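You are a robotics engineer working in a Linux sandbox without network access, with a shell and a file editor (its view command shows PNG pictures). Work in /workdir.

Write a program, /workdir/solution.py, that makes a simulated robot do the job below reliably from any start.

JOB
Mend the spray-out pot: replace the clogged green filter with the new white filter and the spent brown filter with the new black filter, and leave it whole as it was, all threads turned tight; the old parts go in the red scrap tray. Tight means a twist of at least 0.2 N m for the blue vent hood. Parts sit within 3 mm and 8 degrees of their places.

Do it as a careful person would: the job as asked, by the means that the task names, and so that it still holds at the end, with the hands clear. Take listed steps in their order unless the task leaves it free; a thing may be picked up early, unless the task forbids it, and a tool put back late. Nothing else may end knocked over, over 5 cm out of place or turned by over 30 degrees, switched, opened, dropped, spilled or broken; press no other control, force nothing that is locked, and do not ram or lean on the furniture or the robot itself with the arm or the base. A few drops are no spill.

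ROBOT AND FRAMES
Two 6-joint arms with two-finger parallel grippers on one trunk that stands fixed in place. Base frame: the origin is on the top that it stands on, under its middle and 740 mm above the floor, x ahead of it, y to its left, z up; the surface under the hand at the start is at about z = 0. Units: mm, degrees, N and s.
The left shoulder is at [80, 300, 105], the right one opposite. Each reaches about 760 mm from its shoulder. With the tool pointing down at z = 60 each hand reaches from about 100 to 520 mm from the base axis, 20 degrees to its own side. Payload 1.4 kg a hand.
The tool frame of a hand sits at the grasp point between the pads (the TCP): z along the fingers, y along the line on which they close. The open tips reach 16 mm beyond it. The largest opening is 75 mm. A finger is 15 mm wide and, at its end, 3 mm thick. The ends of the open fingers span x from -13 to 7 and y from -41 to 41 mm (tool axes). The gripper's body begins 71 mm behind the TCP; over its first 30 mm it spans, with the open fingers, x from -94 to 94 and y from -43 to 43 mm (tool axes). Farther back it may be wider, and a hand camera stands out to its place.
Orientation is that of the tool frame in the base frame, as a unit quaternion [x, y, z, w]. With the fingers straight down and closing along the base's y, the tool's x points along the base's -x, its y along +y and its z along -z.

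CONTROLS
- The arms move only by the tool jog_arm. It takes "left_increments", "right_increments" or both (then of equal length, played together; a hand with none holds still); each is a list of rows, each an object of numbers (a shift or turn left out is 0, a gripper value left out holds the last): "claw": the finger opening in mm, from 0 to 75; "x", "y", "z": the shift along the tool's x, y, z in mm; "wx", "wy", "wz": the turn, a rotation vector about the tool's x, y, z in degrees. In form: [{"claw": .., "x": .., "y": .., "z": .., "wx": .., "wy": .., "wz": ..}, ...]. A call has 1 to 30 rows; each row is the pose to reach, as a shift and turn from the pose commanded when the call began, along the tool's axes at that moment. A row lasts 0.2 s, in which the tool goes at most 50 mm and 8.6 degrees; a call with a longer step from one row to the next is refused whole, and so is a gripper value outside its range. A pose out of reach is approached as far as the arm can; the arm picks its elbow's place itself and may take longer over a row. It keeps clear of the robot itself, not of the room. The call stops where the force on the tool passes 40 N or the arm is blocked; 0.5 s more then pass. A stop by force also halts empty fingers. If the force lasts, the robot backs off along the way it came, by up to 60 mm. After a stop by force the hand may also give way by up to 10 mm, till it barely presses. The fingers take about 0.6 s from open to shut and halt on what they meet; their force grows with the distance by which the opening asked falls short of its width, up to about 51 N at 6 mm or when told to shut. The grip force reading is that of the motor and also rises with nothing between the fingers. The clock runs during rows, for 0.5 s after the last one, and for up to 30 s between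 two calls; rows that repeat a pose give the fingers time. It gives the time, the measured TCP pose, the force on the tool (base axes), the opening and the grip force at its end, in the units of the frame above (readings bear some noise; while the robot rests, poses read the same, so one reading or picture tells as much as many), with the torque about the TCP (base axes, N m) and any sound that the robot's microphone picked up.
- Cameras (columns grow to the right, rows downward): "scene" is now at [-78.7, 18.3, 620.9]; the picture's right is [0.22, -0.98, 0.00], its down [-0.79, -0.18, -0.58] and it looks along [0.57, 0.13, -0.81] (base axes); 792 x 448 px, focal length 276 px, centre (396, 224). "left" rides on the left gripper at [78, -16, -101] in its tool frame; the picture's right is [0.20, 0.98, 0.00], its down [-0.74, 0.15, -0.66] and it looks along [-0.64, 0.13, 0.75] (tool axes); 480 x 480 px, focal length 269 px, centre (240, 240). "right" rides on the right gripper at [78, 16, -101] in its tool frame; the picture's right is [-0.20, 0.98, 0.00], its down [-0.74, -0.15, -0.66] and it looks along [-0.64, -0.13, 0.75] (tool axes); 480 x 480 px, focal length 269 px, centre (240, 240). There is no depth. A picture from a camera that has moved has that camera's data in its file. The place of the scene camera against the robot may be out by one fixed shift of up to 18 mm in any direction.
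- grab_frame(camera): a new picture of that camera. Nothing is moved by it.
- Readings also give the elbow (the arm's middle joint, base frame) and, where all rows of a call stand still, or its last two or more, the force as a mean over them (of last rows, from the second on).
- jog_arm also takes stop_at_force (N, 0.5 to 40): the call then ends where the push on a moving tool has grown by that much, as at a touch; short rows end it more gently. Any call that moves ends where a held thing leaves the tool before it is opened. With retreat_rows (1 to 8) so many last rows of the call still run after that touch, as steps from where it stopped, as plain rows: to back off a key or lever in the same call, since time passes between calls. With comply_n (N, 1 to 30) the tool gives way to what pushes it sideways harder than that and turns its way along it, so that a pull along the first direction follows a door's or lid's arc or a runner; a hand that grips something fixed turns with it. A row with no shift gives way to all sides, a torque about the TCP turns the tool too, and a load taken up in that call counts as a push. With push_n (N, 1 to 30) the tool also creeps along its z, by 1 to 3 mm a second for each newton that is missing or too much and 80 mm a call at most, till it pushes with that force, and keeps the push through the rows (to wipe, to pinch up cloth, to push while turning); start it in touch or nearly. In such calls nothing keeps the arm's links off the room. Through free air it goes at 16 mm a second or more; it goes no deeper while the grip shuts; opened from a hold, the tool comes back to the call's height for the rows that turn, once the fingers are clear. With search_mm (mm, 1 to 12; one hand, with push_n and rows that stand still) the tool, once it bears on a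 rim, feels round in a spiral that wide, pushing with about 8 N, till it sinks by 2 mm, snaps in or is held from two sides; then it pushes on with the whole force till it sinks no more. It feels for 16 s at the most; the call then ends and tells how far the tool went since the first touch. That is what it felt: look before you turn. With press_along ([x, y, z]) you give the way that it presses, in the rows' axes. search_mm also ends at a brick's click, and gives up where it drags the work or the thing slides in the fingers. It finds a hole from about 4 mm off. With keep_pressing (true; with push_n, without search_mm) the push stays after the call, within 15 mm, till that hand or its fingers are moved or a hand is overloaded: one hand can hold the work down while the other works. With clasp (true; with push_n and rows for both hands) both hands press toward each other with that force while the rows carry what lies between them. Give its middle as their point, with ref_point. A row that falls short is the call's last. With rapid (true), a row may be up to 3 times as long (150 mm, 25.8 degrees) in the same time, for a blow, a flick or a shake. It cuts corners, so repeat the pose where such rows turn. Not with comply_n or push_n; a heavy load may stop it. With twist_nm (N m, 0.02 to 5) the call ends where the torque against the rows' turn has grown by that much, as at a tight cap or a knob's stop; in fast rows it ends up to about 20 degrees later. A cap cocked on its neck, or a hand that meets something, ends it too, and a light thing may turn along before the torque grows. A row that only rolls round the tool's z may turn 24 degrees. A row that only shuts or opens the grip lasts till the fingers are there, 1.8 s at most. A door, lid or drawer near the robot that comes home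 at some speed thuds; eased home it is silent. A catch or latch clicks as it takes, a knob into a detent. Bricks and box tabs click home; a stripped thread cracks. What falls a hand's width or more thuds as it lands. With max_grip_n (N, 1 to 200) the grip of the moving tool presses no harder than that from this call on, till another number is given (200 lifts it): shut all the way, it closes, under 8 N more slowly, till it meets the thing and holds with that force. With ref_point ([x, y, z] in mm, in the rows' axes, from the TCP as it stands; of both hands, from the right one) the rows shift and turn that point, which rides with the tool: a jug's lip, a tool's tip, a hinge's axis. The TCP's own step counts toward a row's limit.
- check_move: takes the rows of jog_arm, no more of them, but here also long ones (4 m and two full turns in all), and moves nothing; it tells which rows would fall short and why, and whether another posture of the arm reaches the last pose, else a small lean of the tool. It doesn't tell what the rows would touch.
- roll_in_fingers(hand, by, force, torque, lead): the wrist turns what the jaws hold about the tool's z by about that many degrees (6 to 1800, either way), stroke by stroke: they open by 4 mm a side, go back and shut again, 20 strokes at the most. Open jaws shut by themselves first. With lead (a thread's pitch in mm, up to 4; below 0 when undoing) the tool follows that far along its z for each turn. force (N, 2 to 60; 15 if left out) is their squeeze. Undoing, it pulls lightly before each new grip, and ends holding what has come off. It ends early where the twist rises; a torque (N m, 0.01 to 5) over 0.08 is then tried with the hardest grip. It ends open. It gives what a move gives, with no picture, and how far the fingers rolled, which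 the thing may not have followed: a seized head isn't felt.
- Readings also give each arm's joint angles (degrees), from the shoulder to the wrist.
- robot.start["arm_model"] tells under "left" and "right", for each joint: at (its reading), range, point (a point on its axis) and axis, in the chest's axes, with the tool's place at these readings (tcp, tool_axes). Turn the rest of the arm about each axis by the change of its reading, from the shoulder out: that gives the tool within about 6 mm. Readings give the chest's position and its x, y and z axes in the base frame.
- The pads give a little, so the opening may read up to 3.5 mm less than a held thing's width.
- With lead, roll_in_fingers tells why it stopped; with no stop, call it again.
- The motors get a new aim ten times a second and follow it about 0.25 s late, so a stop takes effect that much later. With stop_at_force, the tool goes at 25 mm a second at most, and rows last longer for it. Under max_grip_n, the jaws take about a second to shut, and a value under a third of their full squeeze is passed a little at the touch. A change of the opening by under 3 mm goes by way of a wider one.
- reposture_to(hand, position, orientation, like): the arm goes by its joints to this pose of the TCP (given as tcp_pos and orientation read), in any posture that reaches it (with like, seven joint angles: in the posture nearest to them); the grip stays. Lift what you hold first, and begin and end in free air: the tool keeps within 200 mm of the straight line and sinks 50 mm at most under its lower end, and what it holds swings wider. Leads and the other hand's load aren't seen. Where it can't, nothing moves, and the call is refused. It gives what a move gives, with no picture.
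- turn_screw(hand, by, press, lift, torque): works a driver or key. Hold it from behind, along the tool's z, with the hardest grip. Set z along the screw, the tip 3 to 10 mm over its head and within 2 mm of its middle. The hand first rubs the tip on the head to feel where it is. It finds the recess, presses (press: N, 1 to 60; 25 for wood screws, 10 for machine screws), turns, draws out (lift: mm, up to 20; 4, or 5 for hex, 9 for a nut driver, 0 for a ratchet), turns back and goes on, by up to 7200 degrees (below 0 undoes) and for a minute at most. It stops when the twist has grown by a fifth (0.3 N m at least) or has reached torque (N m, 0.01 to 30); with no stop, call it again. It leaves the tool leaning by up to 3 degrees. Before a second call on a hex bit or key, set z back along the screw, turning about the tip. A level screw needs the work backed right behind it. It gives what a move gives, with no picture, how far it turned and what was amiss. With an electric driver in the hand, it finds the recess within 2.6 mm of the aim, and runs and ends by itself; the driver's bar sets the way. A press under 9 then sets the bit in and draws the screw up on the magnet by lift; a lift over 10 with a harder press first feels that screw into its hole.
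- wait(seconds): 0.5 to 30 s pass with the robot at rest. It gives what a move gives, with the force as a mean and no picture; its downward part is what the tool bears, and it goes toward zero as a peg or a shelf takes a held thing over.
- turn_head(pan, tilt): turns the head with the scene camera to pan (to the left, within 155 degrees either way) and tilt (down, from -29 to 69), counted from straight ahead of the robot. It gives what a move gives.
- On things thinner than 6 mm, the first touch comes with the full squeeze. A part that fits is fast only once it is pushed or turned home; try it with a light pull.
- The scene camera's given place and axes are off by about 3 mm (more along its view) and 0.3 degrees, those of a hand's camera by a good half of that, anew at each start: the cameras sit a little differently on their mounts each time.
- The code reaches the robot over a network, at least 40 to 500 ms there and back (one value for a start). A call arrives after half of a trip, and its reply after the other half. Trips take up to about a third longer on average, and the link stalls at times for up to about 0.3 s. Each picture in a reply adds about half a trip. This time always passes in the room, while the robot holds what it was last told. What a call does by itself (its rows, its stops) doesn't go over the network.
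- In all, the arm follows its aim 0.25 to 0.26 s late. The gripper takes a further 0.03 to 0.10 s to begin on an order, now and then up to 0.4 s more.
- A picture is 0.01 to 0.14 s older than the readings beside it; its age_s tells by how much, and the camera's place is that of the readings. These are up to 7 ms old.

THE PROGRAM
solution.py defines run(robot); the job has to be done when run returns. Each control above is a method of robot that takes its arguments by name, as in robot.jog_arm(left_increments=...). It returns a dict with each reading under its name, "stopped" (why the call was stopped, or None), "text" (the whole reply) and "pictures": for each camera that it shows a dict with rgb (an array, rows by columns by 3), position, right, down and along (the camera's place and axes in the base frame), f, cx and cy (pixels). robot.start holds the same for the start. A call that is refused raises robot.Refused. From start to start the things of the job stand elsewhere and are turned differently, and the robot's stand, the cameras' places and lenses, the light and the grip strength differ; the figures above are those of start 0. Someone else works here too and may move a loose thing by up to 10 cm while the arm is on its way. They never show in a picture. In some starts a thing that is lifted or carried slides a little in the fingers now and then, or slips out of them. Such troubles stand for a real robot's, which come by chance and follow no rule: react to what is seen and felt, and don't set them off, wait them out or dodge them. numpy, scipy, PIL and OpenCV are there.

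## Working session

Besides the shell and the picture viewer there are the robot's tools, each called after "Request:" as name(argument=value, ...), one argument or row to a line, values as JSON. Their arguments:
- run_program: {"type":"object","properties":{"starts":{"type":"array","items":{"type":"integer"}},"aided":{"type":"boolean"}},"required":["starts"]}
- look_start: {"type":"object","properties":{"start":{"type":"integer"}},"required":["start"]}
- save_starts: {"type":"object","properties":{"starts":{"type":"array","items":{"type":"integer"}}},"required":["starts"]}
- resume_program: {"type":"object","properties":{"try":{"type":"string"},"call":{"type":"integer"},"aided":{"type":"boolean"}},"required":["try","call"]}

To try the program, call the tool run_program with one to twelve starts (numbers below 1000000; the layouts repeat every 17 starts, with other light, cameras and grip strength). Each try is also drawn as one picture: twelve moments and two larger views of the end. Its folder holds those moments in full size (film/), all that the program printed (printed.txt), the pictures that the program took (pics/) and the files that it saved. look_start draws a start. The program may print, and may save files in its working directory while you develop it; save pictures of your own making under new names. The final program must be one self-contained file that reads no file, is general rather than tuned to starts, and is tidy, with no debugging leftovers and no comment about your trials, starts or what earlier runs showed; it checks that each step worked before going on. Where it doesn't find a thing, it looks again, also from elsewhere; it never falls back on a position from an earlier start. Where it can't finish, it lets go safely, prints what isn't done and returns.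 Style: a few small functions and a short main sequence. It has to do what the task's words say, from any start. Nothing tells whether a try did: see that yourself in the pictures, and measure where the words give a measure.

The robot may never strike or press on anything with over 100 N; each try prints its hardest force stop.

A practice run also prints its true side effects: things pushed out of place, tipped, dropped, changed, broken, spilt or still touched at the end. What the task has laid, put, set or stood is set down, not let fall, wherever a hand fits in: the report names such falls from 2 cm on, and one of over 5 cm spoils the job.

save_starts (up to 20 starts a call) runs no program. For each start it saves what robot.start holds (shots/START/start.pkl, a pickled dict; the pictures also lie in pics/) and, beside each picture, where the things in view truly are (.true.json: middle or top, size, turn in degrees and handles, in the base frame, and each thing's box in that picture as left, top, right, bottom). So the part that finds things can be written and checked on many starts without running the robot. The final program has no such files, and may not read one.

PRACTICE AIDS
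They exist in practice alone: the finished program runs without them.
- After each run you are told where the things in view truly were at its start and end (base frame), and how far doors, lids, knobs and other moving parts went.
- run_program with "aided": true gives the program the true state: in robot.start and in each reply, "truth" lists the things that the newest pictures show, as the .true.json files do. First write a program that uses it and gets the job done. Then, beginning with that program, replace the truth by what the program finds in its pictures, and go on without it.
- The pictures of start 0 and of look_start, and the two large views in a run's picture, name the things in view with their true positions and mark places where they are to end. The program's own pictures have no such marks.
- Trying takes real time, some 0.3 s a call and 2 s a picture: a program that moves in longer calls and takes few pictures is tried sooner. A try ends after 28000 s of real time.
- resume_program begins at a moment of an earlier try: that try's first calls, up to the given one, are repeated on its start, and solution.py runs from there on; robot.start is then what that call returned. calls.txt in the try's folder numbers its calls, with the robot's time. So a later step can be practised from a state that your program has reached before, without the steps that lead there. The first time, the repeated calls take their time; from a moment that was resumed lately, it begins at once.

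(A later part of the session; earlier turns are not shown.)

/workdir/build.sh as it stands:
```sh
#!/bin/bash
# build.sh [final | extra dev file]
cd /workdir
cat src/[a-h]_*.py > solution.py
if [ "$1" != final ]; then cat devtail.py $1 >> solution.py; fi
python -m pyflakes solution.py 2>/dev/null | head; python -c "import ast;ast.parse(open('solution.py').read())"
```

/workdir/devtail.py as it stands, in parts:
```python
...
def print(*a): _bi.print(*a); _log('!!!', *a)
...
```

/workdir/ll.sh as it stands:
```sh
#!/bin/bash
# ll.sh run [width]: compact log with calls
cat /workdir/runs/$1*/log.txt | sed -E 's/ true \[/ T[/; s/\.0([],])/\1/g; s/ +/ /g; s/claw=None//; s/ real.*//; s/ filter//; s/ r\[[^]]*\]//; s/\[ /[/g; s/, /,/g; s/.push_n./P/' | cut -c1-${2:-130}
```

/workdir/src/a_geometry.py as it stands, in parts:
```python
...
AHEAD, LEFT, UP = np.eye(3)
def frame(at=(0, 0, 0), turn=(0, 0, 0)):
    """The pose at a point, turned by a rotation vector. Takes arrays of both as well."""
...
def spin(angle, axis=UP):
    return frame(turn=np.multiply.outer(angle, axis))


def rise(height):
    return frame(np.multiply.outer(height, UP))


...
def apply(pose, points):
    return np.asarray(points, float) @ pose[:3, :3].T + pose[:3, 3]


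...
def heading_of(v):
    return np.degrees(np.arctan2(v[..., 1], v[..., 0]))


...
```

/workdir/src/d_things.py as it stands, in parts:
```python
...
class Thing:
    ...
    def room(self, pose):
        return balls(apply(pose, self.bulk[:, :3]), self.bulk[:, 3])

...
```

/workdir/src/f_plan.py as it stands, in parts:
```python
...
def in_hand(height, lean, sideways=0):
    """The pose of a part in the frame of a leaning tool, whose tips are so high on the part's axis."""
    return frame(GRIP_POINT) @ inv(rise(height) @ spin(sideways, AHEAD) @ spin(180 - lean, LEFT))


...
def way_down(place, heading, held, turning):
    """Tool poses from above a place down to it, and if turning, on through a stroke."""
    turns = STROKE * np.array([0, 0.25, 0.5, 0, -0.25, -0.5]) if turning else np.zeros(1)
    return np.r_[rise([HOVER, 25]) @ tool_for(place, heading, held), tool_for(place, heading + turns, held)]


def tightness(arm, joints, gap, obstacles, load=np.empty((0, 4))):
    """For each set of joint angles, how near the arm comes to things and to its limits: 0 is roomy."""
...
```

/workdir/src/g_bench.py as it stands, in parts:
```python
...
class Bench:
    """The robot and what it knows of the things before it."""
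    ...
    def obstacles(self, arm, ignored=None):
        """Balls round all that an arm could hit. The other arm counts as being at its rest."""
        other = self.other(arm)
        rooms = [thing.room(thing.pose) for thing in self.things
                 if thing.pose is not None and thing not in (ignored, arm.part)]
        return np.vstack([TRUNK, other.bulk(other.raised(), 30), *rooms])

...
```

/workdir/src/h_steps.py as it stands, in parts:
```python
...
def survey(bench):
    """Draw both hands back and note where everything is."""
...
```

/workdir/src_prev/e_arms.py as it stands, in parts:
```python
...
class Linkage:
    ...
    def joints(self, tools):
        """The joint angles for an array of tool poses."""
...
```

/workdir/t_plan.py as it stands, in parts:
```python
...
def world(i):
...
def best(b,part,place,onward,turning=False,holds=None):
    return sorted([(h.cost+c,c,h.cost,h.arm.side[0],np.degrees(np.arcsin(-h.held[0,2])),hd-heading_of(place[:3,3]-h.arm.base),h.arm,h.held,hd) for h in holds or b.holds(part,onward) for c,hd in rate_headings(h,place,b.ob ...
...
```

```bash
cd /workdir && ./ll.sh 028_start387 170 | awk '/bring \[.black/{f=1} f' | grep -v "check " | head -50; diff <(cat src_prev/f_plan.py) src/f_plan.py | head -60
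```

```text
== bring ['black','pot'] #169
== pick_up ['black'] #169
 #170 t358 l n2 claw=64 p[230.2 -54.5 187.1] e[-0.1 -0. 0.2] F[0.7,0.3,-0.9] T[0,0.01,0.01] g64.3 
 #186 t369 l n20  p[161.3 261.3 89.7] e[-1.6 0.8 0.2] F[1.2,0.4,2] T[0.04,-0.05,-0.02] g64.3 
 approach left lean 0 side 0 heading 37 rel 60 to [160.5 258.3 7.7]
 v42 #187 black m=0.66 [145.9 260.2 -2.5] t[1.3 1.1] h-0 tones [-68. -3. 10.] rim 14
 #189 t378 l n4  p[150.6 261.4 77.8] e[-0.4 -0.1 -0.7] F[-2,0.4,-1.2] T[0.04,-0.04,0.02] g64.3 
 approach left lean -16 side 0 heading 20 rel 45 to [145.9 260.2 -2.5]
 v43 #190 black m=0.64 [143.4 259.6 -0.9] t[0.3 2.6] h-0 tones [-61. -1. 7.] rim 25
 #192 t386 l n4  p[148.7 260.7 39.1] e[-0.3 -0.6 1.1] F[0.4,-1.3,1.2] T[0.07,-0.03,0.02] g64.3 
 v44 #193 black m=0.65 [143.3 258.7 -1. ] t[0.9 1.8] h-0 tones [-64. -1. 7.] rim 25
 #194 t387 l n2  p[148.9 260.4 18.4] e[0.3 0.2 0.5] F[-0.6,-0.6,1.3] T[0.04,0.05,0.04] g64.3 
 v45 #195 black m=0.68 [143.6 259. -0.9] t[1.4 1.5] h-0 tones [-77. -2. 8.] rim 11
 #196 t390 l n2 claw=0 {'max_grip_n': 15} p[148.9 260.3 17.9] e[-0. -0.1 -0.5] F[0.2,-0.3,-0.3] T[0.01,0,-0.03] g43.9 
 held black at [0. -0. 0.] lean 16.0 side 0.0
 #197 t392 l n8  p[149.6 260.2 78.5] e[0.7 -0.1 -1.5] F[1,-1,-2.8] T[0,-0.07,-0.01] g43.9 
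== put_down ['pot'] #197
!!! there is no room for a hand with the black
== free_hands [] #197
== put_down ['free spot'] #198
 #200 t397 l n9  p[141.9 137.8 81.6] e[-2.3 0.6 0.6] F[-1.7,1.5,0.3] T[0.02,0.04,0.01] g43.9 
 approach left lean -16 side 0 heading -33 rel 30 to [140. 140. 0.]
 v47 #201 held black m=0.64 [137.7 140.5 62.8] t[0.6 -1. ] h-33 tones [-81. -2. 9.] rim -11
 held black at [0.1 -0.2 -0.2] lean 16.7 side -0.9
 #203 t398 l n3  p[146.3 137.7 50.1] e[1.7 0.2 1.3] F[-0.5,-0.3,1.9] T[0.05,-0.04,0.03] g43.9 
 #204 t404 l n27  {P: 4} p[143.7 140.4 18.2] e[-2.5 2.7 -31.9] F[-0.5,-0.2,3.3] T[0.1,-0.07,0.02] g43.9 
 #205 t407 l n13  {P: 4} p[143.6 140.6 18.1] e[-0.1 0.2 -0.1] F[0.4,-0.7,5.7] T[0.07,-0.07,-0.01] g43.9 
 #206 t408 l n2 claw=55.0 p[144.5 138.8 18.5] e[0.9 -1.8 -3.7] F[-0.9,0.6,-1.3] T[0.04,0.02,0.02] g54.9 
 #207 t410 l n8  p[145.6 138.8 80.1] e[1.1 -0.1 -0.6] F[0.3,0.5,-1.7] T[-0.03,-0.04,-0.04] g54.9 
 v48 #208 black m=0.63 [139.4 144.3 -0.6] t[1.4 2. ] h-34 tones [-79. -1. 8.] rim 7
== bring ['black','pot'] #208
== pick_up ['black'] #208
 #209 t413 l n2 claw=64 p[145.3 138.6 80.4] e[-0.3 -0.2 0.3] F[1.4,-1,-0.8] T[-0.04,0.01,-0.03] g63.9 
 #211 t415 l n6  p[137.1 145.6 81.3] e[-0.5 0.1 0.1] F[0.5,-1.9,1.9] T[0.06,0.01,0.02] g63.9 
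 approach left lean 20 side 0 heading -33 rel 30 to [139.4 144.3 -0.6]
 v49 #212 black m=0.68 [143.8 139.8 -1.4] t[0.3 0.2] h-34 tones [-190. 10. -2.] rim -91
 #214 t421 l n4  p[140.8 141.1 38.9] e[-0.6 -0.2 0.5] F[0.5,0.2,2.9] T[0.04,0.06,-0.03] g63.9 
 v50 #215 black m=0.73 [142. 140.5 -0.8] t[0.6 0.4] h-34 tones [-204. 11. -1.] rim -114
 #216 t422 l n2  p[139.4 142.2 19.3] e[-0.3 0.2 0.3] F[1.4,1.5,1.8] T[0.05,0,0] g63.9 
 v51 #217 black m=0.76 [141.5 140.6 -0.4] t[0.5 0.2] h-34 tones [-224. 10. -1.] rim -149
 #218 t425 l n2 claw=0 {'max_grip_n': 15} p[140.1 143. 18.3] e[0.8 0.7 -1. ] F[0.1,-1.7,0.5] T[0.06,-0.01,0.05] g43.9 
 held black at [-0. 0. 0.] lean 20.0 side -0.0
 #219 t427 l n8  p[140.4 141.8 80.7] e[0.3 -1.2 0.3] F[-0.7,2.3,-2.7] T[-0.02,0,-0.03] g43.9 
== put_down ['pot'] #219
 #221 t430 l n9  p[230. -48.3 203.3] e[1.5 2.3 -0.6] F[-3.8,4.6,-3.7] T[-0.04,-0.04,-0.05] g43.9 
 approach left lean 20 side -0 heading -64 rel 0 to [229.8 -53.7 122.2]
 v52 #222 held black m=0.62 [231. -50.8 185.6] t[-1.3 -0.2] h-64 tones [-260. 15. -6.] rim -109
 held black at [0.1 -0.1 -2.1] lean 20.1 side 0.2
 v52 #222 pot m=0.58 [231.4 -54. 106.2] t[-0.6 -0.1] h-37 
 slack left [0. 0.5 0.6 0.8 -0.4 0.2] pot [230.9 -52.4 106. ] t[-0.3 -0.1] h-37
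5c5
<               balls([(60, y, 0) for y in (-365, -235, 235, 365)], 52)]  # the post, the arms' bases and their plates
---
>               balls([(60, y, 10) for y in (-365, -235, 235, 365)], 50)]  # the post, the arms' bases and their plates
11,13c11,21
< def hold(part, lean):
<     """The pose that a part is meant to have in the tool frame."""
<     return frame(GRIP_POINT) @ inv(frame(part.grip_height * UP, (180 - lean) * LEFT))
---
> class Hold(NamedTuple):
>     """A way to hold a part: held is its pose in the tool frame, gap the opening that the fingers need."""
>     arm: Arm
>     held: np.ndarray
>     gap: float
>     cost: float = 0
> 
> 
> def in_hand(height, lean, sideways=0):
>     """The pose of a part in the frame of a leaning tool, whose tips are so high on the part's axis."""
>     return frame(GRIP_POINT) @ inv(rise(height) @ spin(sideways, AHEAD) @ spin(180 - lean, LEFT))
42c50
< def rate_headings(arm, part, place, held, obstacles, turning=False):
---
> def rate_headings(hold, place, obstacles, turning=False):
43a52
>     arm = hold.arm
45,46c54,55
<     tools = rise([0, 25, HOVER])[:, None] @ tool_for(place, headings, held)
<     costs = tightness(arm, arm.joints(tools.reshape(-1, 4, 4)), part.opening, obstacles).reshape(3, -1)
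---
>     tools = rise([0, 25, HOVER])[:, None] @ tool_for(place, headings, hold.held)
>     costs = tightness(arm, arm.joints(tools.reshape(-1, 4, 4)), hold.gap, obstacles).reshape(3, -1)
52,53c61,62
< def least_cost(rated):
<     return min(rated, default=[2 * TOO_TIGHT])[0]
---
> def least_cost(hold, place, obstacles):
>     return min(rate_headings(hold, place, obstacles), default=[2 * TOO_TIGHT])[0]
```

```bash
cd /workdir && cat t_plan.py | head -50; python - <<'E'
from PIL import Image
a=Image.open('runs/028_start407/film/10_469s.png'); print(a.size)
import glob
print(sorted(glob.glob('runs/028_start407/pics/*'))[-12:])
E
```

```text
from dv import *
load('a-h',globals())
class R: pass
def world(i):
    s,T=start(i); r=R(); r.start=s; b=Bench(r)
    def tp(n,dz,yaw=0): t=T[n]; return frame(np.array(t['centre'])+dz*UP,(t['yaw']+yaw)*UP)
    b.hood.pose=tp('blue vent hood',-23)
    b.pot.pose=frame(b.hood.pose[:3,3]+8*UP,T['spray-out pot']['yaw']*UP)
    b.leaflet.pose=tp('spray-out pot leaflet',-133,90)@frame((-96,0,0))
    b.tray.pose=tp('red scrap tray',-11)
    for n in ('white','black'): getattr(b,n).pose=tp(n+' filter',-8) if n+' filter' in T else frame((243,460,0))
    return b,s
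def best(b,part,place,onward,turning=False,holds=None):
    return sorted([(h.cost+c,c,h.cost,h.arm.side[0],np.degrees(np.arcsin(-h.held[0,2])),hd-heading_of(place[:3,3]-h.arm.base),h.arm,h.held,hd) for h in holds or b.holds(part,onward) for c,hd in rate_headings(h,place,b.obstacles(h.arm,part),turning)],key=lambda x:x[0])
if __name__=='__main__':
  for i in range(17):
    b,s=world(i); o=f'{i:2d}'; t=time.time()
    def show(n,ch): return f' | {n} '+('%.1f+%.1f %s %.0f %.0f'%ch[0][1:6] if ch else 'NONE')
    ch=best(b,b.hood,b.hood.pose,None,True); o+=show('hood',ch)
    a,h,hd=ch[0][6:]; a.part,a.held=b.hood,h; a.pose=way_down(b.hood.pose,hd,h,False)[0]; b.other(a).pose=b.other(a).raised()
    b.head_view=lambda: View(s['pictures']['scene'])
    sp=b.free_spot(a); o+=f' spot {sp.pose[:2,3]}'; b.hood.pose=sp.pose; a.part=None; b.pot.parts=[]
    o+=show('green',best(b,b.green,b.pot.pose,b.tray.pose@frame((36,0,4))))
    o+=show('white',best(b,b.white,b.white.pose,b.pot.pose))
    o+=show('black',best(b,b.black,b.black.pose,b.pot.pose@rise(16)))
    print(o,'%.0fs'%(time.time()-t))
(640, 400)
['runs/028_start407/pics/224_scene.json', 'runs/028_start407/pics/224_scene.png', 'runs/028_start407/pics/234_left.json', 'runs/028_start407/pics/234_left.png', 'runs/028_start407/pics/237_left.json', 'runs/028_start407/pics/237_left.png', 'runs/028_start407/pics/239_left.json', 'runs/028_start407/pics/239_left.png', 'runs/028_start407/pics/253_left.json', 'runs/028_start407/pics/253_left.png', 'runs/028_start407/pics/273_left.json', 'runs/028_start407/pics/273_left.png']
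```

View /workdir/runs/028_start407/film/10_469s.png

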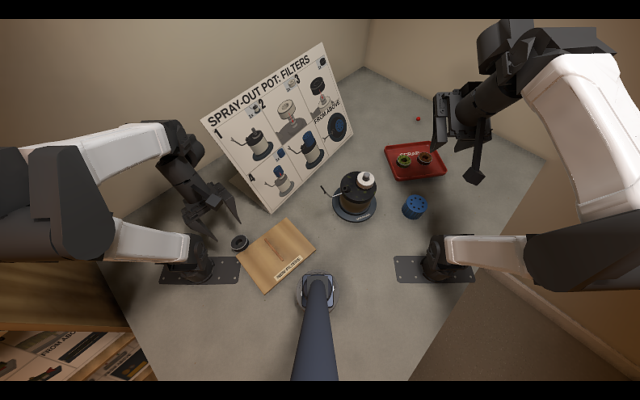

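```bash
cd /workdir && export OMP_NUM_THREADS=1 OPENBLAS_NUM_THREADS=1; grep -n "leaflet m=" runs/028_start407/log.txt | head -3; cat > t_tmp.py <<'E'
from t_plan import *
np.set_printoptions(precision=0,suppress=True,linewidth=200)
b,s=world(16); a=b.arms[0]
print(b.leaflet.pose)
for p,hd,lean in (((122,166,88),-6,28),((126,170,76),-3,28),((133.9,205.4,23),-11,6)):
    t=frame(p,hd*UP)@spin(180-lean,LEFT)
    j=a.joints(t[None]); print(j)
    r=a.room(j)[0]
    loc=apply(inv(b.leaflet.pose),r[:,:3])
    for k in range(16): print(k,r[k],loc[k], 'to wall', 270-loc[k,0]-r[k,3])
E
python t_tmp.py
```

```text
2:    v2 #1 leaflet m=0.93 [387.8   8.3   7.5] t[-0.   0.2] h51 
10:    v3 #4 leaflet m=0.95 [387.2   8.1   8.1] t[-0.   0.3] h51 
[[  1.  -1.   0. 379.]
 [  1.   1.   0.   3.]
 [  0.   0.   1.   0.]
 [  0.   0.   0.   1.]]
[[-80. -35. 137.  70. -27. -72.]]
0 [ 63. 280. 105.  42.] [ 17. 419. 105.] to wall 211.11294292834717
1 [ 58. 310. 148.  42.] [ 37. 442. 148.] to wall 191.31220426334804
2 [ 53. 340. 192.  42.] [ 56. 465. 192.] to wall 171.51146559834885
3 [ 48. 369. 235.  42.] [ 76. 487. 235.] to wall 151.71072693334966
4 [ 43. 399. 278.  42.] [ 96. 510. 278.] to wall 131.90998826835047
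5 [ 37. 429. 322.  42.] [116. 533. 322.] to wall 112.10924960335134
6 [ 50. 359. 368.  38.] [ 69. 479. 368.] to wall 162.86596809930504
7 [ 60. 299. 355.  38.] [ 30. 434. 355.] to wall 202.4320051713893
8 [ 71. 240. 342.  38.] [-10. 388. 342.] to wall 241.9980422434736
9 [ 81. 181. 329.  38.] [-50. 343. 329.] to wall 281.56407931555793
10 [ 94. 106. 265.  45.] [-99. 285. 265.] to wall 324.44633228321914
11 [ 45. 174. 160.  28.] [-78. 367. 160.] to wall 319.51667039867925
12 [113. 167. 196.  52.] [-40. 309. 196.] to wall 258.0074278530842
13 [ 84. 170. 254.  42.] [-56. 334. 254.] to wall 284.14655515811637
14 [150. 188. 202.  30.] [ -0. 294. 202.] to wall 240.35875080316248
15 [145. 138. 202.  30.] [-42. 267. 202.] to wall 282.29227920043365
[[-78. -35. 140.  67. -27. -73.]]
0 [ 64. 280. 105.  42.] [ 17. 419. 105.] to wall 210.63106145747824
1 [ 58. 310. 148.  42.] [ 37. 442. 148.] to wall 191.49727050542563
2 [ 52. 340. 192.  42.] [ 56. 466. 192.] to wall 172.36347955337297
3 [ 46. 369. 235.  42.] [ 75. 489. 235.] to wall 153.2296886013203
4 [ 39. 399. 278.  42.] [ 94. 513. 278.] to wall 134.0958976492677
5 [ 33. 429. 321.  42.] [113. 536. 321.] to wall 114.96210669721498
6 [ 48. 357. 364.  38.] [ 67. 479. 364.] to wall 165.28816367546673
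7 [ 60. 298. 348.  38.] [ 29. 433. 348.] to wall 202.98521248780398
8 [ 72. 240. 333.  38.] [ -9. 387. 333.] to wall 240.6822613001412
9 [ 85. 182. 317.  38.] [-46. 341. 317.] to wall 278.3793101124785
10 [100. 108. 252.  45.] [-94. 282. 252.] to wall 319.0031075073444
11 [ 48. 174. 148.  28.] [-75. 364. 148.] to wall 317.24936394127985
12 [117. 170. 184.  52.] [-35. 308. 184.] to wall 252.7686451981698
13 [ 87. 172. 242.  42.] [-52. 332. 242.] to wall 280.1863115879962
14 [153. 194. 190.  30.] [  6. 295. 190.] to wall 234.38132933828007
15 [150. 144. 190.  30.] [-35. 266. 190.] to wall 274.8321790570274
[[-45. -29. 149.  55.  -3. -34.]]
0 [ 74. 286. 105.  42.] [ 28. 414. 105.] to wall 200.06325328036294
1 [ 56. 304. 151.  42.] [ 31. 440. 151.] to wall 197.40776819426995
2 [ 38. 322. 197.  42.] [ 33. 465. 197.] to wall 194.75228310817695
3 [ 20. 340. 244.  42.] [ 36. 491. 244.] to wall 192.0967980220839
4 [  2. 358. 290.  42.] [ 39. 516. 290.] to wall 189.4413129359909
5 [-16. 376. 336.  42.] [ 41. 542. 336.] to wall 186.7858278498979
6 [ 42. 318. 358.  38.] [ 33. 460. 358.] to wall 199.2814866659248
7 [ 79. 281. 328.  38.] [ 27. 407. 328.] to wall 204.84474118339463
8 [117. 243. 297.  38.] [ 22. 354. 297.] to wall 210.40799570086452
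9 [155. 205. 267.  38.] [ 16. 300. 267.] to wall 215.9712502183344
10 [206. 154. 199.  45.] [  9. 229. 199.] to wall 216.46253060916763
11 [ 89. 214. 119.  28.] [-18. 357. 119.] to wall 260.2476784779633
12 [166. 199. 127.  52.] [ 18. 289. 127.] to wall 199.82949809938358
13 [160. 200. 192.  42.] [ 15. 294. 192.] to wall 212.55235251632197
14 [204. 217. 119.  30.] [ 56. 270. 119.] to wall 183.8083120282159
15 [194. 168. 119.  30.] [ 12. 247. 119.] to wall 227.9556916711623
```

```bash
cd /workdir && cat > exp10.py <<'E'
def dev_run(robot):
    b=Bench(robot); survey(b)
    for pan,tilt in ((60,20),(100,25),(75,50),(-80,30)):
        robot.turn_head(pan=pan,tilt=tilt); robot.grab_frame(camera='scene')
E
./build.sh exp10.py
```

```text
(no output)
```

Request:
run_program(
  starts=[16],
  aided=true,
)

```text
start 16: the program ran to its end; ended at 49 s after 12 calls; force stops 0; side effects: none; picture: runs/029_start16/film.png
truly, at the start (base frame, mm): spray-out pot middle [248.0, -90.0, 71.0], turned -68.0 degrees; white filter middle [168.0, 70.0, 17.0], turned 128.0 degrees; black filter middle [127.0, 208.0, 13.0], turned -162.0 degrees; blue vent hood middle [262.0, -125.0, 121.0], turned -68.0 degrees; scrap tray top [413.0, -321.0, 4.0], turned -81.0 degrees; red scrap tray middle [413.0, -321.0, 11.0], turned -81.0 degrees; red bead middle [619.0, -382.0, 7.0], turned -44.0 degrees; spray-out pot leaflet middle [439.0, 78.0, 133.0], turned -39.0 degrees; filter board middle [103.0, 110.0, 7.0], turned -48.0 degrees
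truly, at the end (base frame, mm): spray-out pot middle [248.0, -90.0, 71.0], turned -68.0 degrees; blue vent hood middle [262.0, -125.0, 121.0], turned -68.0 degrees; scrap tray top [413.0, -321.0, 4.0], turned -81.0 degrees; red scrap tray middle [413.0, -321.0, 11.0], turned -81.0 degrees; spray-out pot leaflet middle [439.0, 78.0, 133.0], turned -39.0 degrees; red bead middle [619.0, -382.0, 7.0], turned -44.0 degrees
```

```bash
cd /workdir && ls runs/029_start16/pics; python - <<'E'
from PIL import Image
import glob
f=sorted(glob.glob('runs/029_start16/pics/*scene.png'))[-4:]
im=[Image.open(x) for x in f]; w,h=im[0].size
o=Image.new('RGB',(2*w,2*h))
for k,i in enumerate(im): o.paste(i,((k%2)*w,(k//2)*h))
o.save('pics/z.png')
E
```

```text
000_left.json
000_left.png
000_right.json
000_right.png
000_scene.json
000_scene.png
001_scene.json
001_scene.png
005_scene.json
005_scene.png
008_scene.json
008_scene.png
010_scene.json
010_scene.png
012_scene.json
012_scene.png
014_scene.json
014_scene.png
```

View /workdir/pics/z.png

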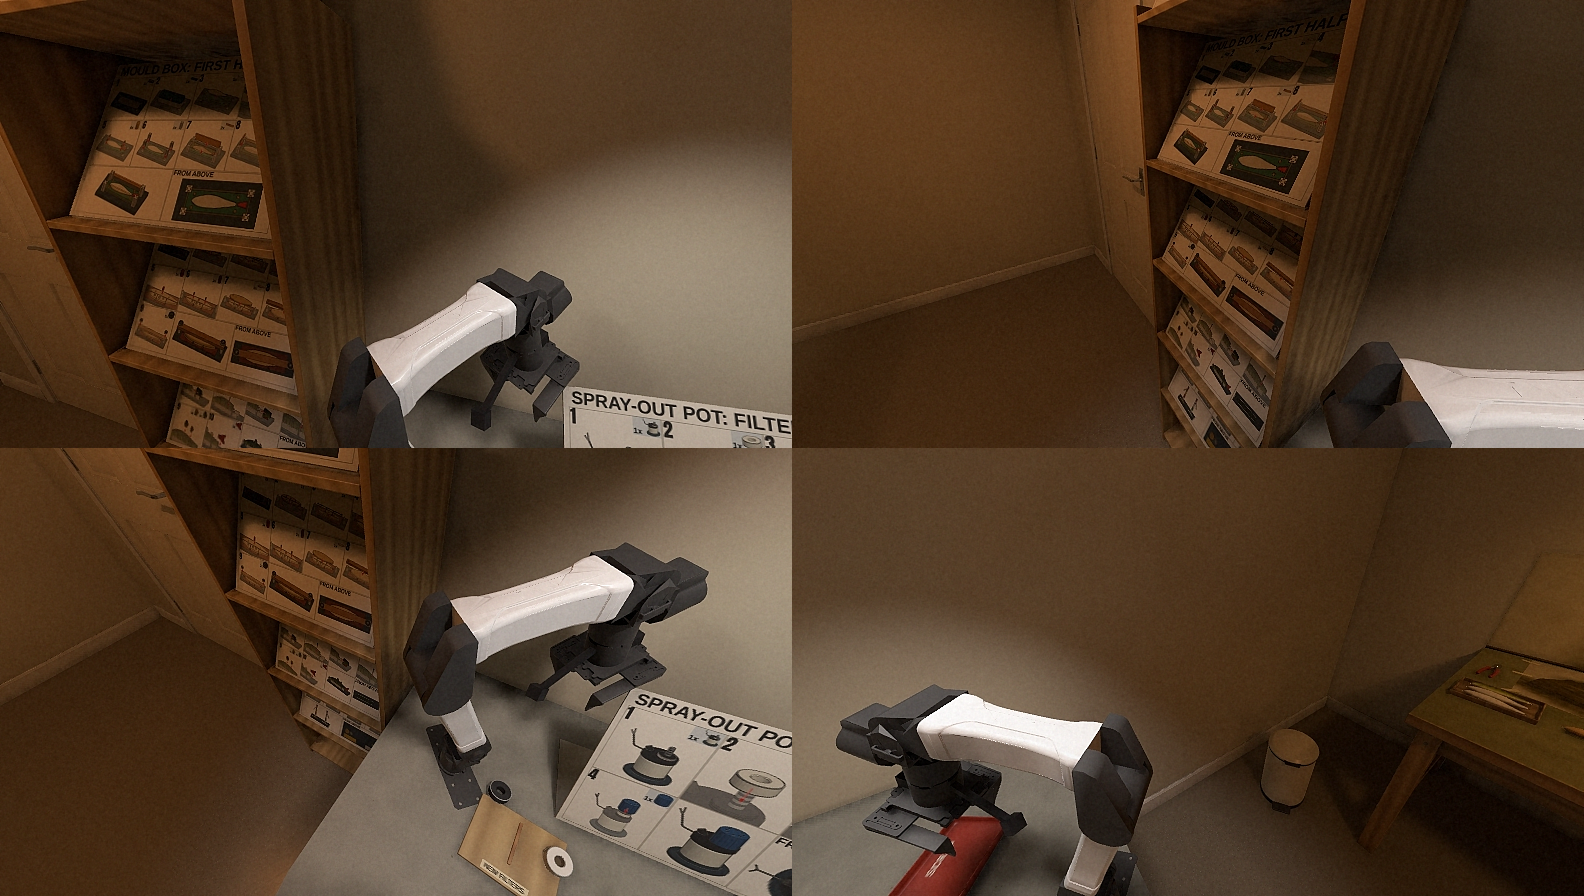

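```bash
cd /workdir && export OMP_NUM_THREADS=1 OPENBLAS_NUM_THREADS=1; cat > t_tmp.py <<'E'
from t_plan import *
np.set_printoptions(precision=1,suppress=True,linewidth=200)
b,s=world(16)
b.pot.parts=[b.white]; b.white.pose=b.pot.pose; b.hood.pose=frame((230,-278,0))
for pose in (frame((124,207,5),(-9.3,13.5,0)),):
    b.black.pose=pose
    ch=best(b,b.black,pose,b.pot.pose@rise(16))
    print(len(ch))
    for c in ch[:40]:
        a,h,hd=c[6:]; j=a.joints(way_down(pose,hd,h,False)); e=a.room(j)[:,5]
        print('%.1f %.1f %.1f %s %.0f %.0f'%c[:6], j[-1], (e[:,:2]@[-.72,.69]).max())
    a=b.arms[1]
    for lean in (12,20,28,36,44):
      for rel in (-45,-30,-15,0,15,30):
        hd=heading_of(pose[:3,3]-a.base)+rel
        t=way_down(pose,hd,in_hand(7,lean),False); j=a.joints(t)
        print(lean,rel,j[-1],tightness(a,j,64,b.obstacles(a,b.black)))
E
python t_tmp.py
```

```text
6
6.0 3.0 3.0 l 20 60 [-35.1 -40.3 153.3  57.4   2.4 -41.2] 315.268608265303
6.9 3.9 3.0 l 16 60 [-31.3 -35.5 152.1  57.2   5.5 -37.2] 299.4735590267585
7.1 4.0 3.0 l 24 60 [-39.7 -44.8 154.4  57.8  -1.3 -45.8] 330.19189762177393
8.2 5.2 3.0 l 20 75 [-36.7 -37.6 152.1  59.7  -1.2 -56.9] 307.1353535821082
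8.7 5.6 3.0 l 24 75 [-42.4 -40.5 152.7  60.3  -5.3 -62.5] 317.34882879078214
10.0 5.5 4.5 l -24 -15 [-51.7   5.4 132.3  66.2   7.5  23.7] 149.2240678171699
12 -45 [78.1 73.8 13.7 95.2 -3.5 40.3] [44.6 39.5 39.9]
12 -30 [78.3 73.8 13.7 93.5 -6.1 26. ] [43.9 39.1 40.5]
12 -15 [78.5 73.7 13.7 92.5 -9.1 11.6] [44.2 40.1 40.5]
12 0 [ 78.6  73.7  13.7  92.3 -12.2  -2.8] [45.1 41.6 41. ]
12 15 [ 78.8  73.7  13.7  92.8 -15.2 -17.5] [46.3 43.1 42.5]
12 30 [ 79.   73.6  13.7  94.2 -18.1 -32.4] [47.4 44.3 43.7]
20 -45 [79.8 72.4 13.7 90.6  1.8 42.1] [48.7 47.5 53.1]
20 -30 [79.4 72.2 13.7 87.8 -2.5 27.6] [48.3 50.4 63.9]
20 -15 [78.9 72.2 13.7 86.1 -7.3 13.2] [47.5 49.2 67.3]
20 0 [ 78.4  72.2  13.7  85.6 -12.5  -1.3] [46.1 45.  61.2]
20 15 [ 77.9  72.4  13.7  86.4 -17.6 -16.2] [44.4 42.7 49.4]
20 30 [ 77.5  72.7  13.7  88.5 -22.4 -31.5] [42.9 42.1 42.5]
28 -45 [81.8 63.9 28.8 78.3  7.4 43.6] [54.4 55.3 44.4]
28 -30 [80.7 56.8 42.8 67.1  1.5 29. ] [57.5 33.3 45.1]
28 -15 [79.5 53.8 48.9 61.5 -5.3 14.6] [48.  28.2 46.4]
28 0 [ 78.2  53.1  50.7  59.6 -12.6   0.3] [34.1 21.  37.2]
28 15 [ 77.   54.5  48.6  61.5 -19.9 -14.5] [35.  14.9 24.2]
28 30 [ 75.9  58.4  41.8  67.8 -26.7 -30.1] [38.6 15.6 14.6]
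36 -45 [83.8 51.7 52.3 61.5 13.4 44.6] [42.1 25.6 32.9]
36 -30 [82.2 46.1 63.  50.7  5.9 29.9] [25.9 24.2 40.9]
36 -15 [80.2 43.3 68.8 44.3 -2.9 15.9] [17.7 19.6 40.6]
36 0 [ 78.1  42.8  70.6  41.8 -12.5   1.9] [12.4 12.6 30.1]
36 15 [ 76.1  44.3  68.8  43.6 -22.1 -12.4] [ 9.2  6.8 15.3]
36 30 [ 74.3  48.1  62.8  50.1 -31.  -27.9] [8.4 5.6 6.6]
44 -45 [86.  44.6 66.3 49.3 19.7 45.1] [21.7 18.3 32.2]
44 -30 [83.8 38.8 77.3 36.9 10.6 30.4] [13.9 16.1 35.4]
44 -15 [81.1 35.9 83.6 29.2 -0.3 16.8] [ 7.4 11.6 33.9]
44 0 [ 78.1  35.4  85.7  26.  -12.1   3.7] [ 4.2  5.7 23.7]
44 15 [ 75.2  37.1  83.9  27.4 -24.   -9.9] [ 2.6  1.7 10.5]
44 30 [ 72.8  41.2  77.8  34.2 -35.2 -25. ] [5.3 3.8 4.2]
```

```bash
cd /workdir && cat exp8.py t_chk.py t_chk2.py | head -120; ls runs | tail -30
```

```text
def dev_run(robot):
    import re
    b = Bench(robot); survey(b); arm = b.arms[0]
    def low(x, y, heading, lean, claw):
        held = hold(b.black, lean); goal = tool_for(frame((x, y, 0)), heading, held)
        down = rise(np.arange(110, -1, -10)) @ goal
        j = arm.joints(np.array([arm.pose, down[0]])); path = arm.links(np.linspace(j[0], j[1], 12))[-1][1:-1]
        t = robot.check_move(**arm.rows(arm.steps_to(np.r_[path, down]), claw))['text']
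        if 'every row' in t: return '  .'
        m = re.search(r'\(row (\d+): (.*?); short by ([\d.]+)', t)
        r = int(m[1]) - 11
        return '  ?' if r < 0 else '  j' if 'body' not in m[2] else f'{110 - 10 * r + float(m[3]):3.0f}'
    for heading, lean, claw in ((0, 0, 64), (-90, 0, 64), (0, 0, 0), (-90, -16, 0)):
        _log('EXP', heading, lean, claw)
        for x in (160, 145, 135, 125, 115, 105, 90, 60):
            _log('EXP', f'{x:3d}', *[low(x, y, heading, lean, claw) for y in (240, 220, 205, 190, 175, 160, 145)])
from dv import *
import re
load('a-f',globals())
out,P=pickle.load(open('runs/015_start13/chk.pkl','rb'))
def code(t):
    if 'every row' in t: return 'ok'
    last='3 (' in t; s=re.search(r'short by ([\d.]+)',t)
    c='B' if "robot's body" in t else 'A' if 'other arm' in t else 'J'+re.search(r'joint (\d)',t)[1] if 'joint' in t else '?'
    if 'no clear posture' not in t: c=c.lower()
    return c+re.search(r'\(row (\d)',t)[1].translate(str.maketrans('123','^*_'))+str(round(float(s[1])))
if __name__=='__main__':
  key=None
  for o in out:
    k=o[:3] if o[0]=='l' else o[:2]
    if k!=key: print('\n',*k,end=': '); key=k
    print(f'{code(o[5]):>6}',end=' ')
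  print(); print([p[:3,3] for p in P])
from t_chk import *
class R: start=start(13)[0]
A={'l':Arm(R,'left'),'r':Arm(R,'right')}
hit={'lB':[],'rB':[],'rA':[]}; ok={'l':[],'r':[]}
for s,r,lean,rel,T,t in out:
    a=A[s]; c=code(t)
    if s=='l':
        d=unit(apply(spin(-25),AHEAD)); rows=[frame(70*d+65*UP)@T,rise(55)@T,T]
    else: rows=[frame((0,-100,80))@T,rise(55)@T,T]
    if c=='ok': ok[s]+= [rows[1],rise(25)@T,rows[2]]; continue
    m=re.match(r'([AaBb])([*_])(\d+)',c)
    if m:
        k=1 if m[2]=='*' else 2; hit[s+m[1].upper()].append(frame(float(m[3])*unit((rows[k-1]-rows[k])[:3,3]))@rows[k])
def clear(a,poses,obs):
    room=a.room(a.joints(np.array(poses)),75)[:,6:]
    d=norm(room[:,:,None,:3]-obs[:,:3],axis=-1)-obs[:,3]-room[:,:,None,3]
    return d.min(axis=(1,2)),d.min(axis=2).argmin(axis=1),d.min(axis=1).argmin(axis=1)
def own(a,poses):
    room=a.room(a.joints(np.array(poses)),75)
    d=norm(room[:,10:,None,:3]-room[:,None,:6,:3],axis=-1)-42-room[:,10:,None,3]; return d.min(axis=(1,2))
if __name__=='__main__':
  a=A['l']; best=[]
  for top in range(60,140,10):
    for dx in (0,10,20):
      obs=balls(np.linspace((60+dx,300,20),(60+dx,300,top),6),0)
      h=clear(a,hit['lB'],obs)[0]; o=clear(a,ok['l'],obs)[0]; best.append((h.std(),top,dx,h.mean(),h.min(),h.max(),o.min()))
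  print(np.array(sorted(best)[:4]))
  _,top,dx=sorted(best)[0][:3]; h,i,j=clear(a,hit['lB'],balls(np.linspace((60+dx,300,20),(60+dx,300,top),6),0))
  for k in np.unique(i): print('ball',k,len(h[i==k]),h[i==k].min().round(),h[i==k].mean().round(),h[i==k].max().round())
  print('own at hits',np.percentile(own(a,hit['lB']),[0,25,50,75,100]),'ok',own(a,ok['l']).min())
  a=A['r']; l=A['l']; lo=l.room(l.joints(P[0][None]),75)[0]
  print('pole hits',*clear(a,hit['rB'],HEAD_POLE),'ok',np.sort(clear(a,ok['r'],HEAD_POLE)[0])[:5],sep='\n')
  print('arm hits',*clear(a,hit['rA'],lo),'ok',np.sort(clear(a,ok['r'],lo)[0])[:5],sep='\n')
023_start224
023_start225
023_start227
023_start228
023_start229
023_start230
023_start233
023_start236
024_start16
025_start342
025_start344
025_start345
025_start346
025_start350
025_start351
025_start352
025_start353
025_start354
025_start355
025_start356
025_start373
026_start0
027_start0
027_start12
027_start2
027_start5
028_start385
028_start387
028_start407
029_start16
```

```bash
cd /workdir && grep EXP runs/024_start16/log.txt; for r in 025_start356 025_start373; do ./ll.sh $r 150 | awk '/bring \[.black/{f=1} f' | grep -v "check " | sed -n 16,50p; echo; done
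```

```text
 v51 #279 black m=0.64 [123.2 205.7 4.2] t[-9.8 11.8] h-1 tones [-109. -2. 10.] rim -43
 #280 t474 l n1  p[131.2 207.3 22.7] e[3.8 -1.8 -0.8] F[-2.1,-2.2,2.5] T[-0.03,-0.13,-0.06] g63.8 
 v52 #281 black m=0.64 [123.3 206.2 4.2] t[-9.6 11.6] h-1 tones [-108. -2. 10.] rim -30
 #282 t478 l n2 claw=0 {'max_grip_n': 15} p[121.7 212. 23.1] e[-9.5 4.7 0.4] F[-0.3,0.7,1.1] T[-0.04,0.01,-0.02] g41.6 
 TEXT the left forearm leant on something,up to 4 N
 held black at [-0. -0. 0.] lean 6.0 side -0.0
 #283 t480 l n8  p[123. 212. 84.2] e[1.3 -0. -1. ] F[-0.4,-0.3,-2.1] T[-0.05,-0.02,0.02] g41.6 
== put_down ['pot'] #283
!!! there is no room for a hand with the black
== free_hands [] #283
== put_down ['free spot'] #284
 #286 t487 l n19  p[119.9 -55.1 84.1] e[-0.1 5. 2. ] F[-0.6,3.5,-0.9] T[0.02,-0.04,0.02] g41.6 
 approach left lean 6 heading -96 rel -15 to [120. -60. 0.]
 v54 #287 held black m=0.56 [119.9 -62.1 66.3] t[-2.5 -0.4] h-95 tones [-207. 5. -2.] rim -11
 held black at [-7. 0.4 -1.6] lean 3.3 side -0.1
 #289 t490 l n4  p[119.1 -56.9 48.2] e[-1.1 -3.1 0.1] F[-0.8,4.7,0.2] T[-0.03,-0.02,0.04] g41.6 
 #290 t496 l n27  {P: 4} p[119.8 -57.2 20.6] e[0.7 -0.3 -27.6] F[0.5,-2.9,5.9] T[0.03,0.07,-0.01] g41.4 
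 #291 t499 l n15  {P: 4} p[119.8 -57.1 20.6] e[0. 0.1 -0. ] F[-0.1,-3,4.8] T[0.07,0.08,-0.01] g41.4 
 #292 t501 l n2 claw=55.0 p[119.3 -57.6 22.1] e[-0.5 -0.5 -2.5] F[-0.8,2.4,-0.7] T[-0.04,0,-0.05] g55.4 
 #293 t503 l n8  p[120. -58.5 77.6] e[0.7 -0.9 -2.5] F[-0.4,-0.9,-1.8] T[-0.03,0.01,-0.01] g55.4 
 v55 #294 black m=0.69 [118.3 -64.5 2.8] t[-0.5 2. ] h-96 tones [-160. 12. -4.] rim -52
== bring ['black','pot'] #294
== pick_up ['black'] #294
 #295 t511 l n27  p[270.1 303.1 210.4] e[0.1 3.1 0.4] F[-1.1,-0.3,-1] T[-0.02,0.01,0.02] g55.4 
 #297 t515 r n12 claw=64 p[113.1 -64. 85.3] e[-2.5 2.3 0.9] F[-0.1,0.5,2.1] T[0.01,0.02,0.03] g63.6 
 approach right lean 24 heading 31 rel -45 to [118.3 -64.5 2.8]
 v56 #298 black m=0.65 [109. -57.3 1.1] t[0.2 0.4] h-96 tones [-227. 9. -2.] rim -118
 #300 t523 r n4  p[107.7 -60.5 40. ] e[1.8 -1. -0.6] F[0.9,-2.6,0] T[0,0.01,0.08] g63.6 
 v57 #301 black m=0.70 [106.6 -57.8 1.7] t[-0. 0.4] h-96 tones [-255. 11. -8.] rim -137
 #302 t525 r n2  p[103. -58.9 21. ] e[-0.4 1. -0.2] F[0.8,0.5,2.2] T[-0.07,0.05,0.07] g63.6 
 v58 #303 black m=0.67 [106.3 -57.9 1.6] t[0.4 0.3] h-96 tones [-261. 13. 0.] rim -141
 #304 t528 r n2 claw=0 {'max_grip_n': 15} p[104. -58.8 21. ] e[1. 0.1 0. ] F[-0.7,-0.3,-0.5] T[0,0.04,0.02] g43.7 
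 held black at [-0. -0. 0.] lean 24.0 side -0.0
 #305 t530 r n8  p[104.2 -58.6 81.8] e[0.2 0.1 -0.8] F[-0.6,-0.8,-1.9] T[0.04,-0.01,0.01] g43.7 
== put_down ['pot'] #305

 approach left lean -24 heading -117 rel -60 to [119.6 207.4 4.6]
 v52 #348 black m=0.51 [123.4 203.8 4.4] t[-8.5 13.4] h-3 tones [-110. 4. 1.] rim -12
 #401 t578 l n17 claw=64 p[133.8 60.3 152. ] e[-1.3 -1.7 -0.4] F[-0.3,-0.8,1.1] T[-0.03,0,-0.03] g64.1 
 #402 t582 l n16 claw=64 p[123.3 203.3 85.9] e[-0.9 0.8 -0.1] F[-0.1,-1.5,1] T[-0.04,0.04,-0.02] g64.1 
 approach left lean 32 heading 48 rel 105 to [123.4 203.8 4.4]
 v53 #403 black m=0.78 [120.4 207. 4.2] t[-9.3 13.2] h-3 tones [-94. -1. 9.] rim -17
!!! no hand can get at the black
== free_hands [] #404
 #405 t588 l n2 claw=75 p[122.8 203.1 85.7] e[-0.5 -0.2 -0.2] F[0.9,-0.1,0.4] T[-0.05,0.03,-0.04] g75.1 
== bring ['black','pot'] #405
== pick_up ['black'] #405
 #450 t628 l n17 claw=64 p[204.9 64.9 170.9] e[1.2 2.2 -1.2] F[-2.5,1.6,-1.9] T[0.03,-0.01,0.08] g64.1 
 #451 t632 l n16 claw=64 p[123.5 201.3 84.2] e[1.8 -2.8 -1.2] F[0.5,-0.4,1.9] T[-0.06,0.03,0.03] g64.1 
 approach left lean -24 heading -117 rel -60 to [120.4 207. 4.2]
 v54 #452 black m=0.56 [125.4 202.7 7.1] t[-14.6 5.1] h-1 tones [-120. 3. 1.] rim -21
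 #488 t666 l n2 claw=64 p[124.1 203.7 89.8] e[-0.1 2.2 1.3] F[1.5,-1.7,1.6] T[0.03,0.09,-0.05] g64.1 
 approach left lean -24 heading -116 rel -60 to [125.4 202.7 7.1]
 v55 #489 black m=0.53 [124.8 204.4 4.9] t[-4.7 9.3] h-1 tones [-112. 3. 1.] rim -22
 #543 t716 l n23 claw=64 p[127.4 204.9 86.6] e[1.4 -1.5 -0.2] F[1.3,-0.8,1.3] T[0,-0.06,-0.09] g64.1 
 approach left lean 16 heading -11 rel 45 to [124.8 204.4 4.9]
 v56 #544 black m=0.70 [125.5 204.2 4. ] t[-9.4 11.7] h-2 tones [-156. 1. 7.] rim -40
 #600 t765 l n29 claw=64 p[124.5 202.4 85.1] e[-1.3 -0.7 -0.5] F[1.3,0.7,0.7] T[-0.05,0.04,-0.07] g64.1 
 approach left lean 32 heading 49 rel 105 to [125.5 204.2 4. ]
 v57 #601 black m=0.77 [120. 206.9 4.3] t[-9.3 13.3] h-2 tones [-97. -1. 8.] rim -13
 #647 t803 l n17 claw=64 p[205.8 67. 170.3] e[1.3 3.4 -1.8] F[-1,0.3,0.1] T[0.03,0,0.06] g64.1 
 #648 t807 l n16 claw=64 p[122.2 199.6 86.8] e[0.9 -4.4 1.3] F[0.9,-1.2,1.5] T[-0.04,0.05,-0.01] g64.1 
 approach left lean -24 heading -117 rel -60 to [120. 206.9 4.3]
 v58 #649 black m=0.57 [125. 202.9 6.7] t[-13.6 4.8] h-0 tones [-107. 3. 1.] rim -16
!!! no hand can get at the black
== free_hands [] #650
 #651 t813 l n2 claw=75 p[121.4 200.7 87.1] e[-0.8 1.1 0.3] F[0.5,-1,0.6] T[-0.03,0.04,0.05] g75.1 
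== bring ['black','pot'] #651
== pick_up ['black'] #651
 #686 t836 l n2 claw=64 p[124.1 202.6 87.4] e[0.4 1.2 -0.6] F[1.3,-1.8,0.6] T[0.03,0.03,-0.06] g64.1 
 approach left lean -24 heading -116 rel -60 to [125. 202.9 6.7]
grep: runs/024_start16/log.txt: No such file or directory
```

```bash
cd /workdir && ls runs/024_start16 runs/026_start0; grep -h EXP runs/02[46]*/log.txt runs/02[46]*/printed.txt | head -50; ./ll.sh 025_start373 150 | awk '/bring \[.black/{f=1} f' | grep -v "check " | sed -n 50,75p
```

```text
runs/024_start16:
pics

runs/026_start0:
calls.txt
film
film.png
log.txt
ov
pics
printed.txt
solution.py
EXP 0 0 64
EXP 160   .   .   .   .   .   .   .
EXP 145   .   .   .   .   .   .   .
EXP 135   .   .   .   .   .   .   .
EXP 125 111  67   .   .   .   .   .
EXP 115 122 115  71   .   .   .   .
EXP 105   ? 123 110  59  56  11   .
EXP  90   ?   ? 123  81  56  56  21
EXP  60   ?   ?   ? 107  56  56  56
EXP -90 0 64
EXP 160  48   .   .   .   .   .   .
EXP 145  89  51  26   5   .   .   .
EXP 135 113  56  56  40  32   .   .
EXP 125 117  61  60  56  44  25   .
EXP 115 121  67  67  61  50  36   .
EXP 105 123  81  74  65  55  44  11
EXP  90 123  97  86  71  63  51  32
EXP  60   j 105  92  78  63  49  26
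EXP 0 0 0
EXP 160   .   .   .   .   .   .   .
EXP 145   .   .   .   .   .   .   .
EXP 135   .   .   .   .   .   .   .
EXP 125 111  67   .   .   .   .   .
EXP 115 122 115  71   .   .   .   .
EXP 105   ? 123 110  59  56  11   .
EXP  90   ?   ? 123  81  56  56  21
EXP  60   ?   ?   ? 107  56  56  56
EXP -90 -16 0
EXP 160   .   .   .   .   .   .   .
EXP 145  52  48   4   .   .   .   .
EXP 135   j  59  56   .   .   .   .
EXP 125   j   j  59  55   .   .   .
EXP 115   ?   j  59  56   .   .   .
EXP 105   ?   j   j  58   .   .   .
EXP  90   ?   j   j  58  15   .   9
EXP  60   ?   ?   j  36  12   8  40
 approach left lean -24 heading -116 rel -60 to [125. 202.9 6.7]
 v59 #687 black m=0.51 [125.4 202.6 3. ] t[-11.4 6.2] h-0 tones [-126. 4. 1.] rim -32
 #738 t874 l n1 claw=64 p[125.2 201.7 83.8] e[0.7 1.3 -0.5] F[-0.8,1,-0.6] T[0.01,-0.01,0.03] g64.1 
 approach left lean -24 heading -116 rel -60 to [125.4 202.6 3. ]
 v60 #739 black m=0.53 [126.1 201.2 3. ] t[-19.8 3.3] h1 tones [-120. 4. -0.] rim -31
 #751 t890 l n16 claw=64 p[215.4 252.2 157.8] e[-1.4 1. -0.8] F[-1.2,0.2,-0.6] T[0.1,0.05,-0.02] g64.1 
 #752 t894 l n16 claw=64 p[135.5 206.8 81. ] e[3.6 -2.4 -1.2] F[0,-1.2,1] T[0.06,0.02,0] g64.1 
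 approach left lean -16 heading 19 rel 75 to [126.1 201.2 3. ]
 v61 #753 black m=0.60 [124.6 203.1 4.4] t[-10.5 10.1] h-2 tones [-83. -2. 8.] rim -5
 #813 t941 l n23 claw=64 p[123.8 199.5 89.5] e[-0.5 -2.9 3.4] F[0.8,0.3,1.8] T[-0.02,0.07,-0.02] g64.1 
 approach left lean 32 heading 49 rel 105 to [124.6 203.1 4.4]
 v62 #814 black m=0.79 [120.7 206.3 3.8] t[-9.2 13. ] h-2 tones [-113. -0. 7.] rim -30
 #863 t970 l n1 claw=64 p[120.6 205.1 85.3] e[-0.1 0.5 0.1] F[0.4,-0.1,1] T[-0.07,0.03,-0.03] g64.1 
 approach left lean 36 heading 48 rel 105 to [120.7 206.3 3.8]
 v63 #864 black m=0.77 [119.5 207.2 4.5] t[-8.8 13.5] h-2 tones [-147. 1. 4.] rim -54
!!! no hand can get at the black
== free_hands [] #865
 #866 t974 l n2 claw=75 p[120.8 205.9 85.3] e[0.2 0.8 0. ] F[0.3,-0.7,1.7] T[-0.02,0.04,-0.01] g75.1 
== bring ['black','pot'] #866
== pick_up ['black'] #866
 #911 t997 l n16 claw=64 p[169.6 65.2 157.2] e[-0.7 1.1 -2.6] F[0.4,0.1,-1] T[0.03,0.02,0.1] g64.1 
 #912 t1001 l n15 claw=64 p[123.5 208.1 85.7] e[0. -0.9 -0.4] F[-0.5,-0.9,0.7] T[0.02,-0.08,0.03] g64.1 
 approach left lean 0 heading -117 rel -60 to [119.5 207.2 4.5]
 v64 #913 black m=0.57 [125.1 199.7 5. ] t[-9.9 12. ] h-2 tones [-171. 2. 6.] rim -78
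 #971 t1034 l n9 claw=64 p[131.5 195.5 84.2] e[0.5 -1. -1.1] F[-1.8,2.2,-0.6] T[-0.08,-0.01,0] g64.1 
 approach left lean -24 heading -72 rel -15 to [125.1 199.7 5. ]
```

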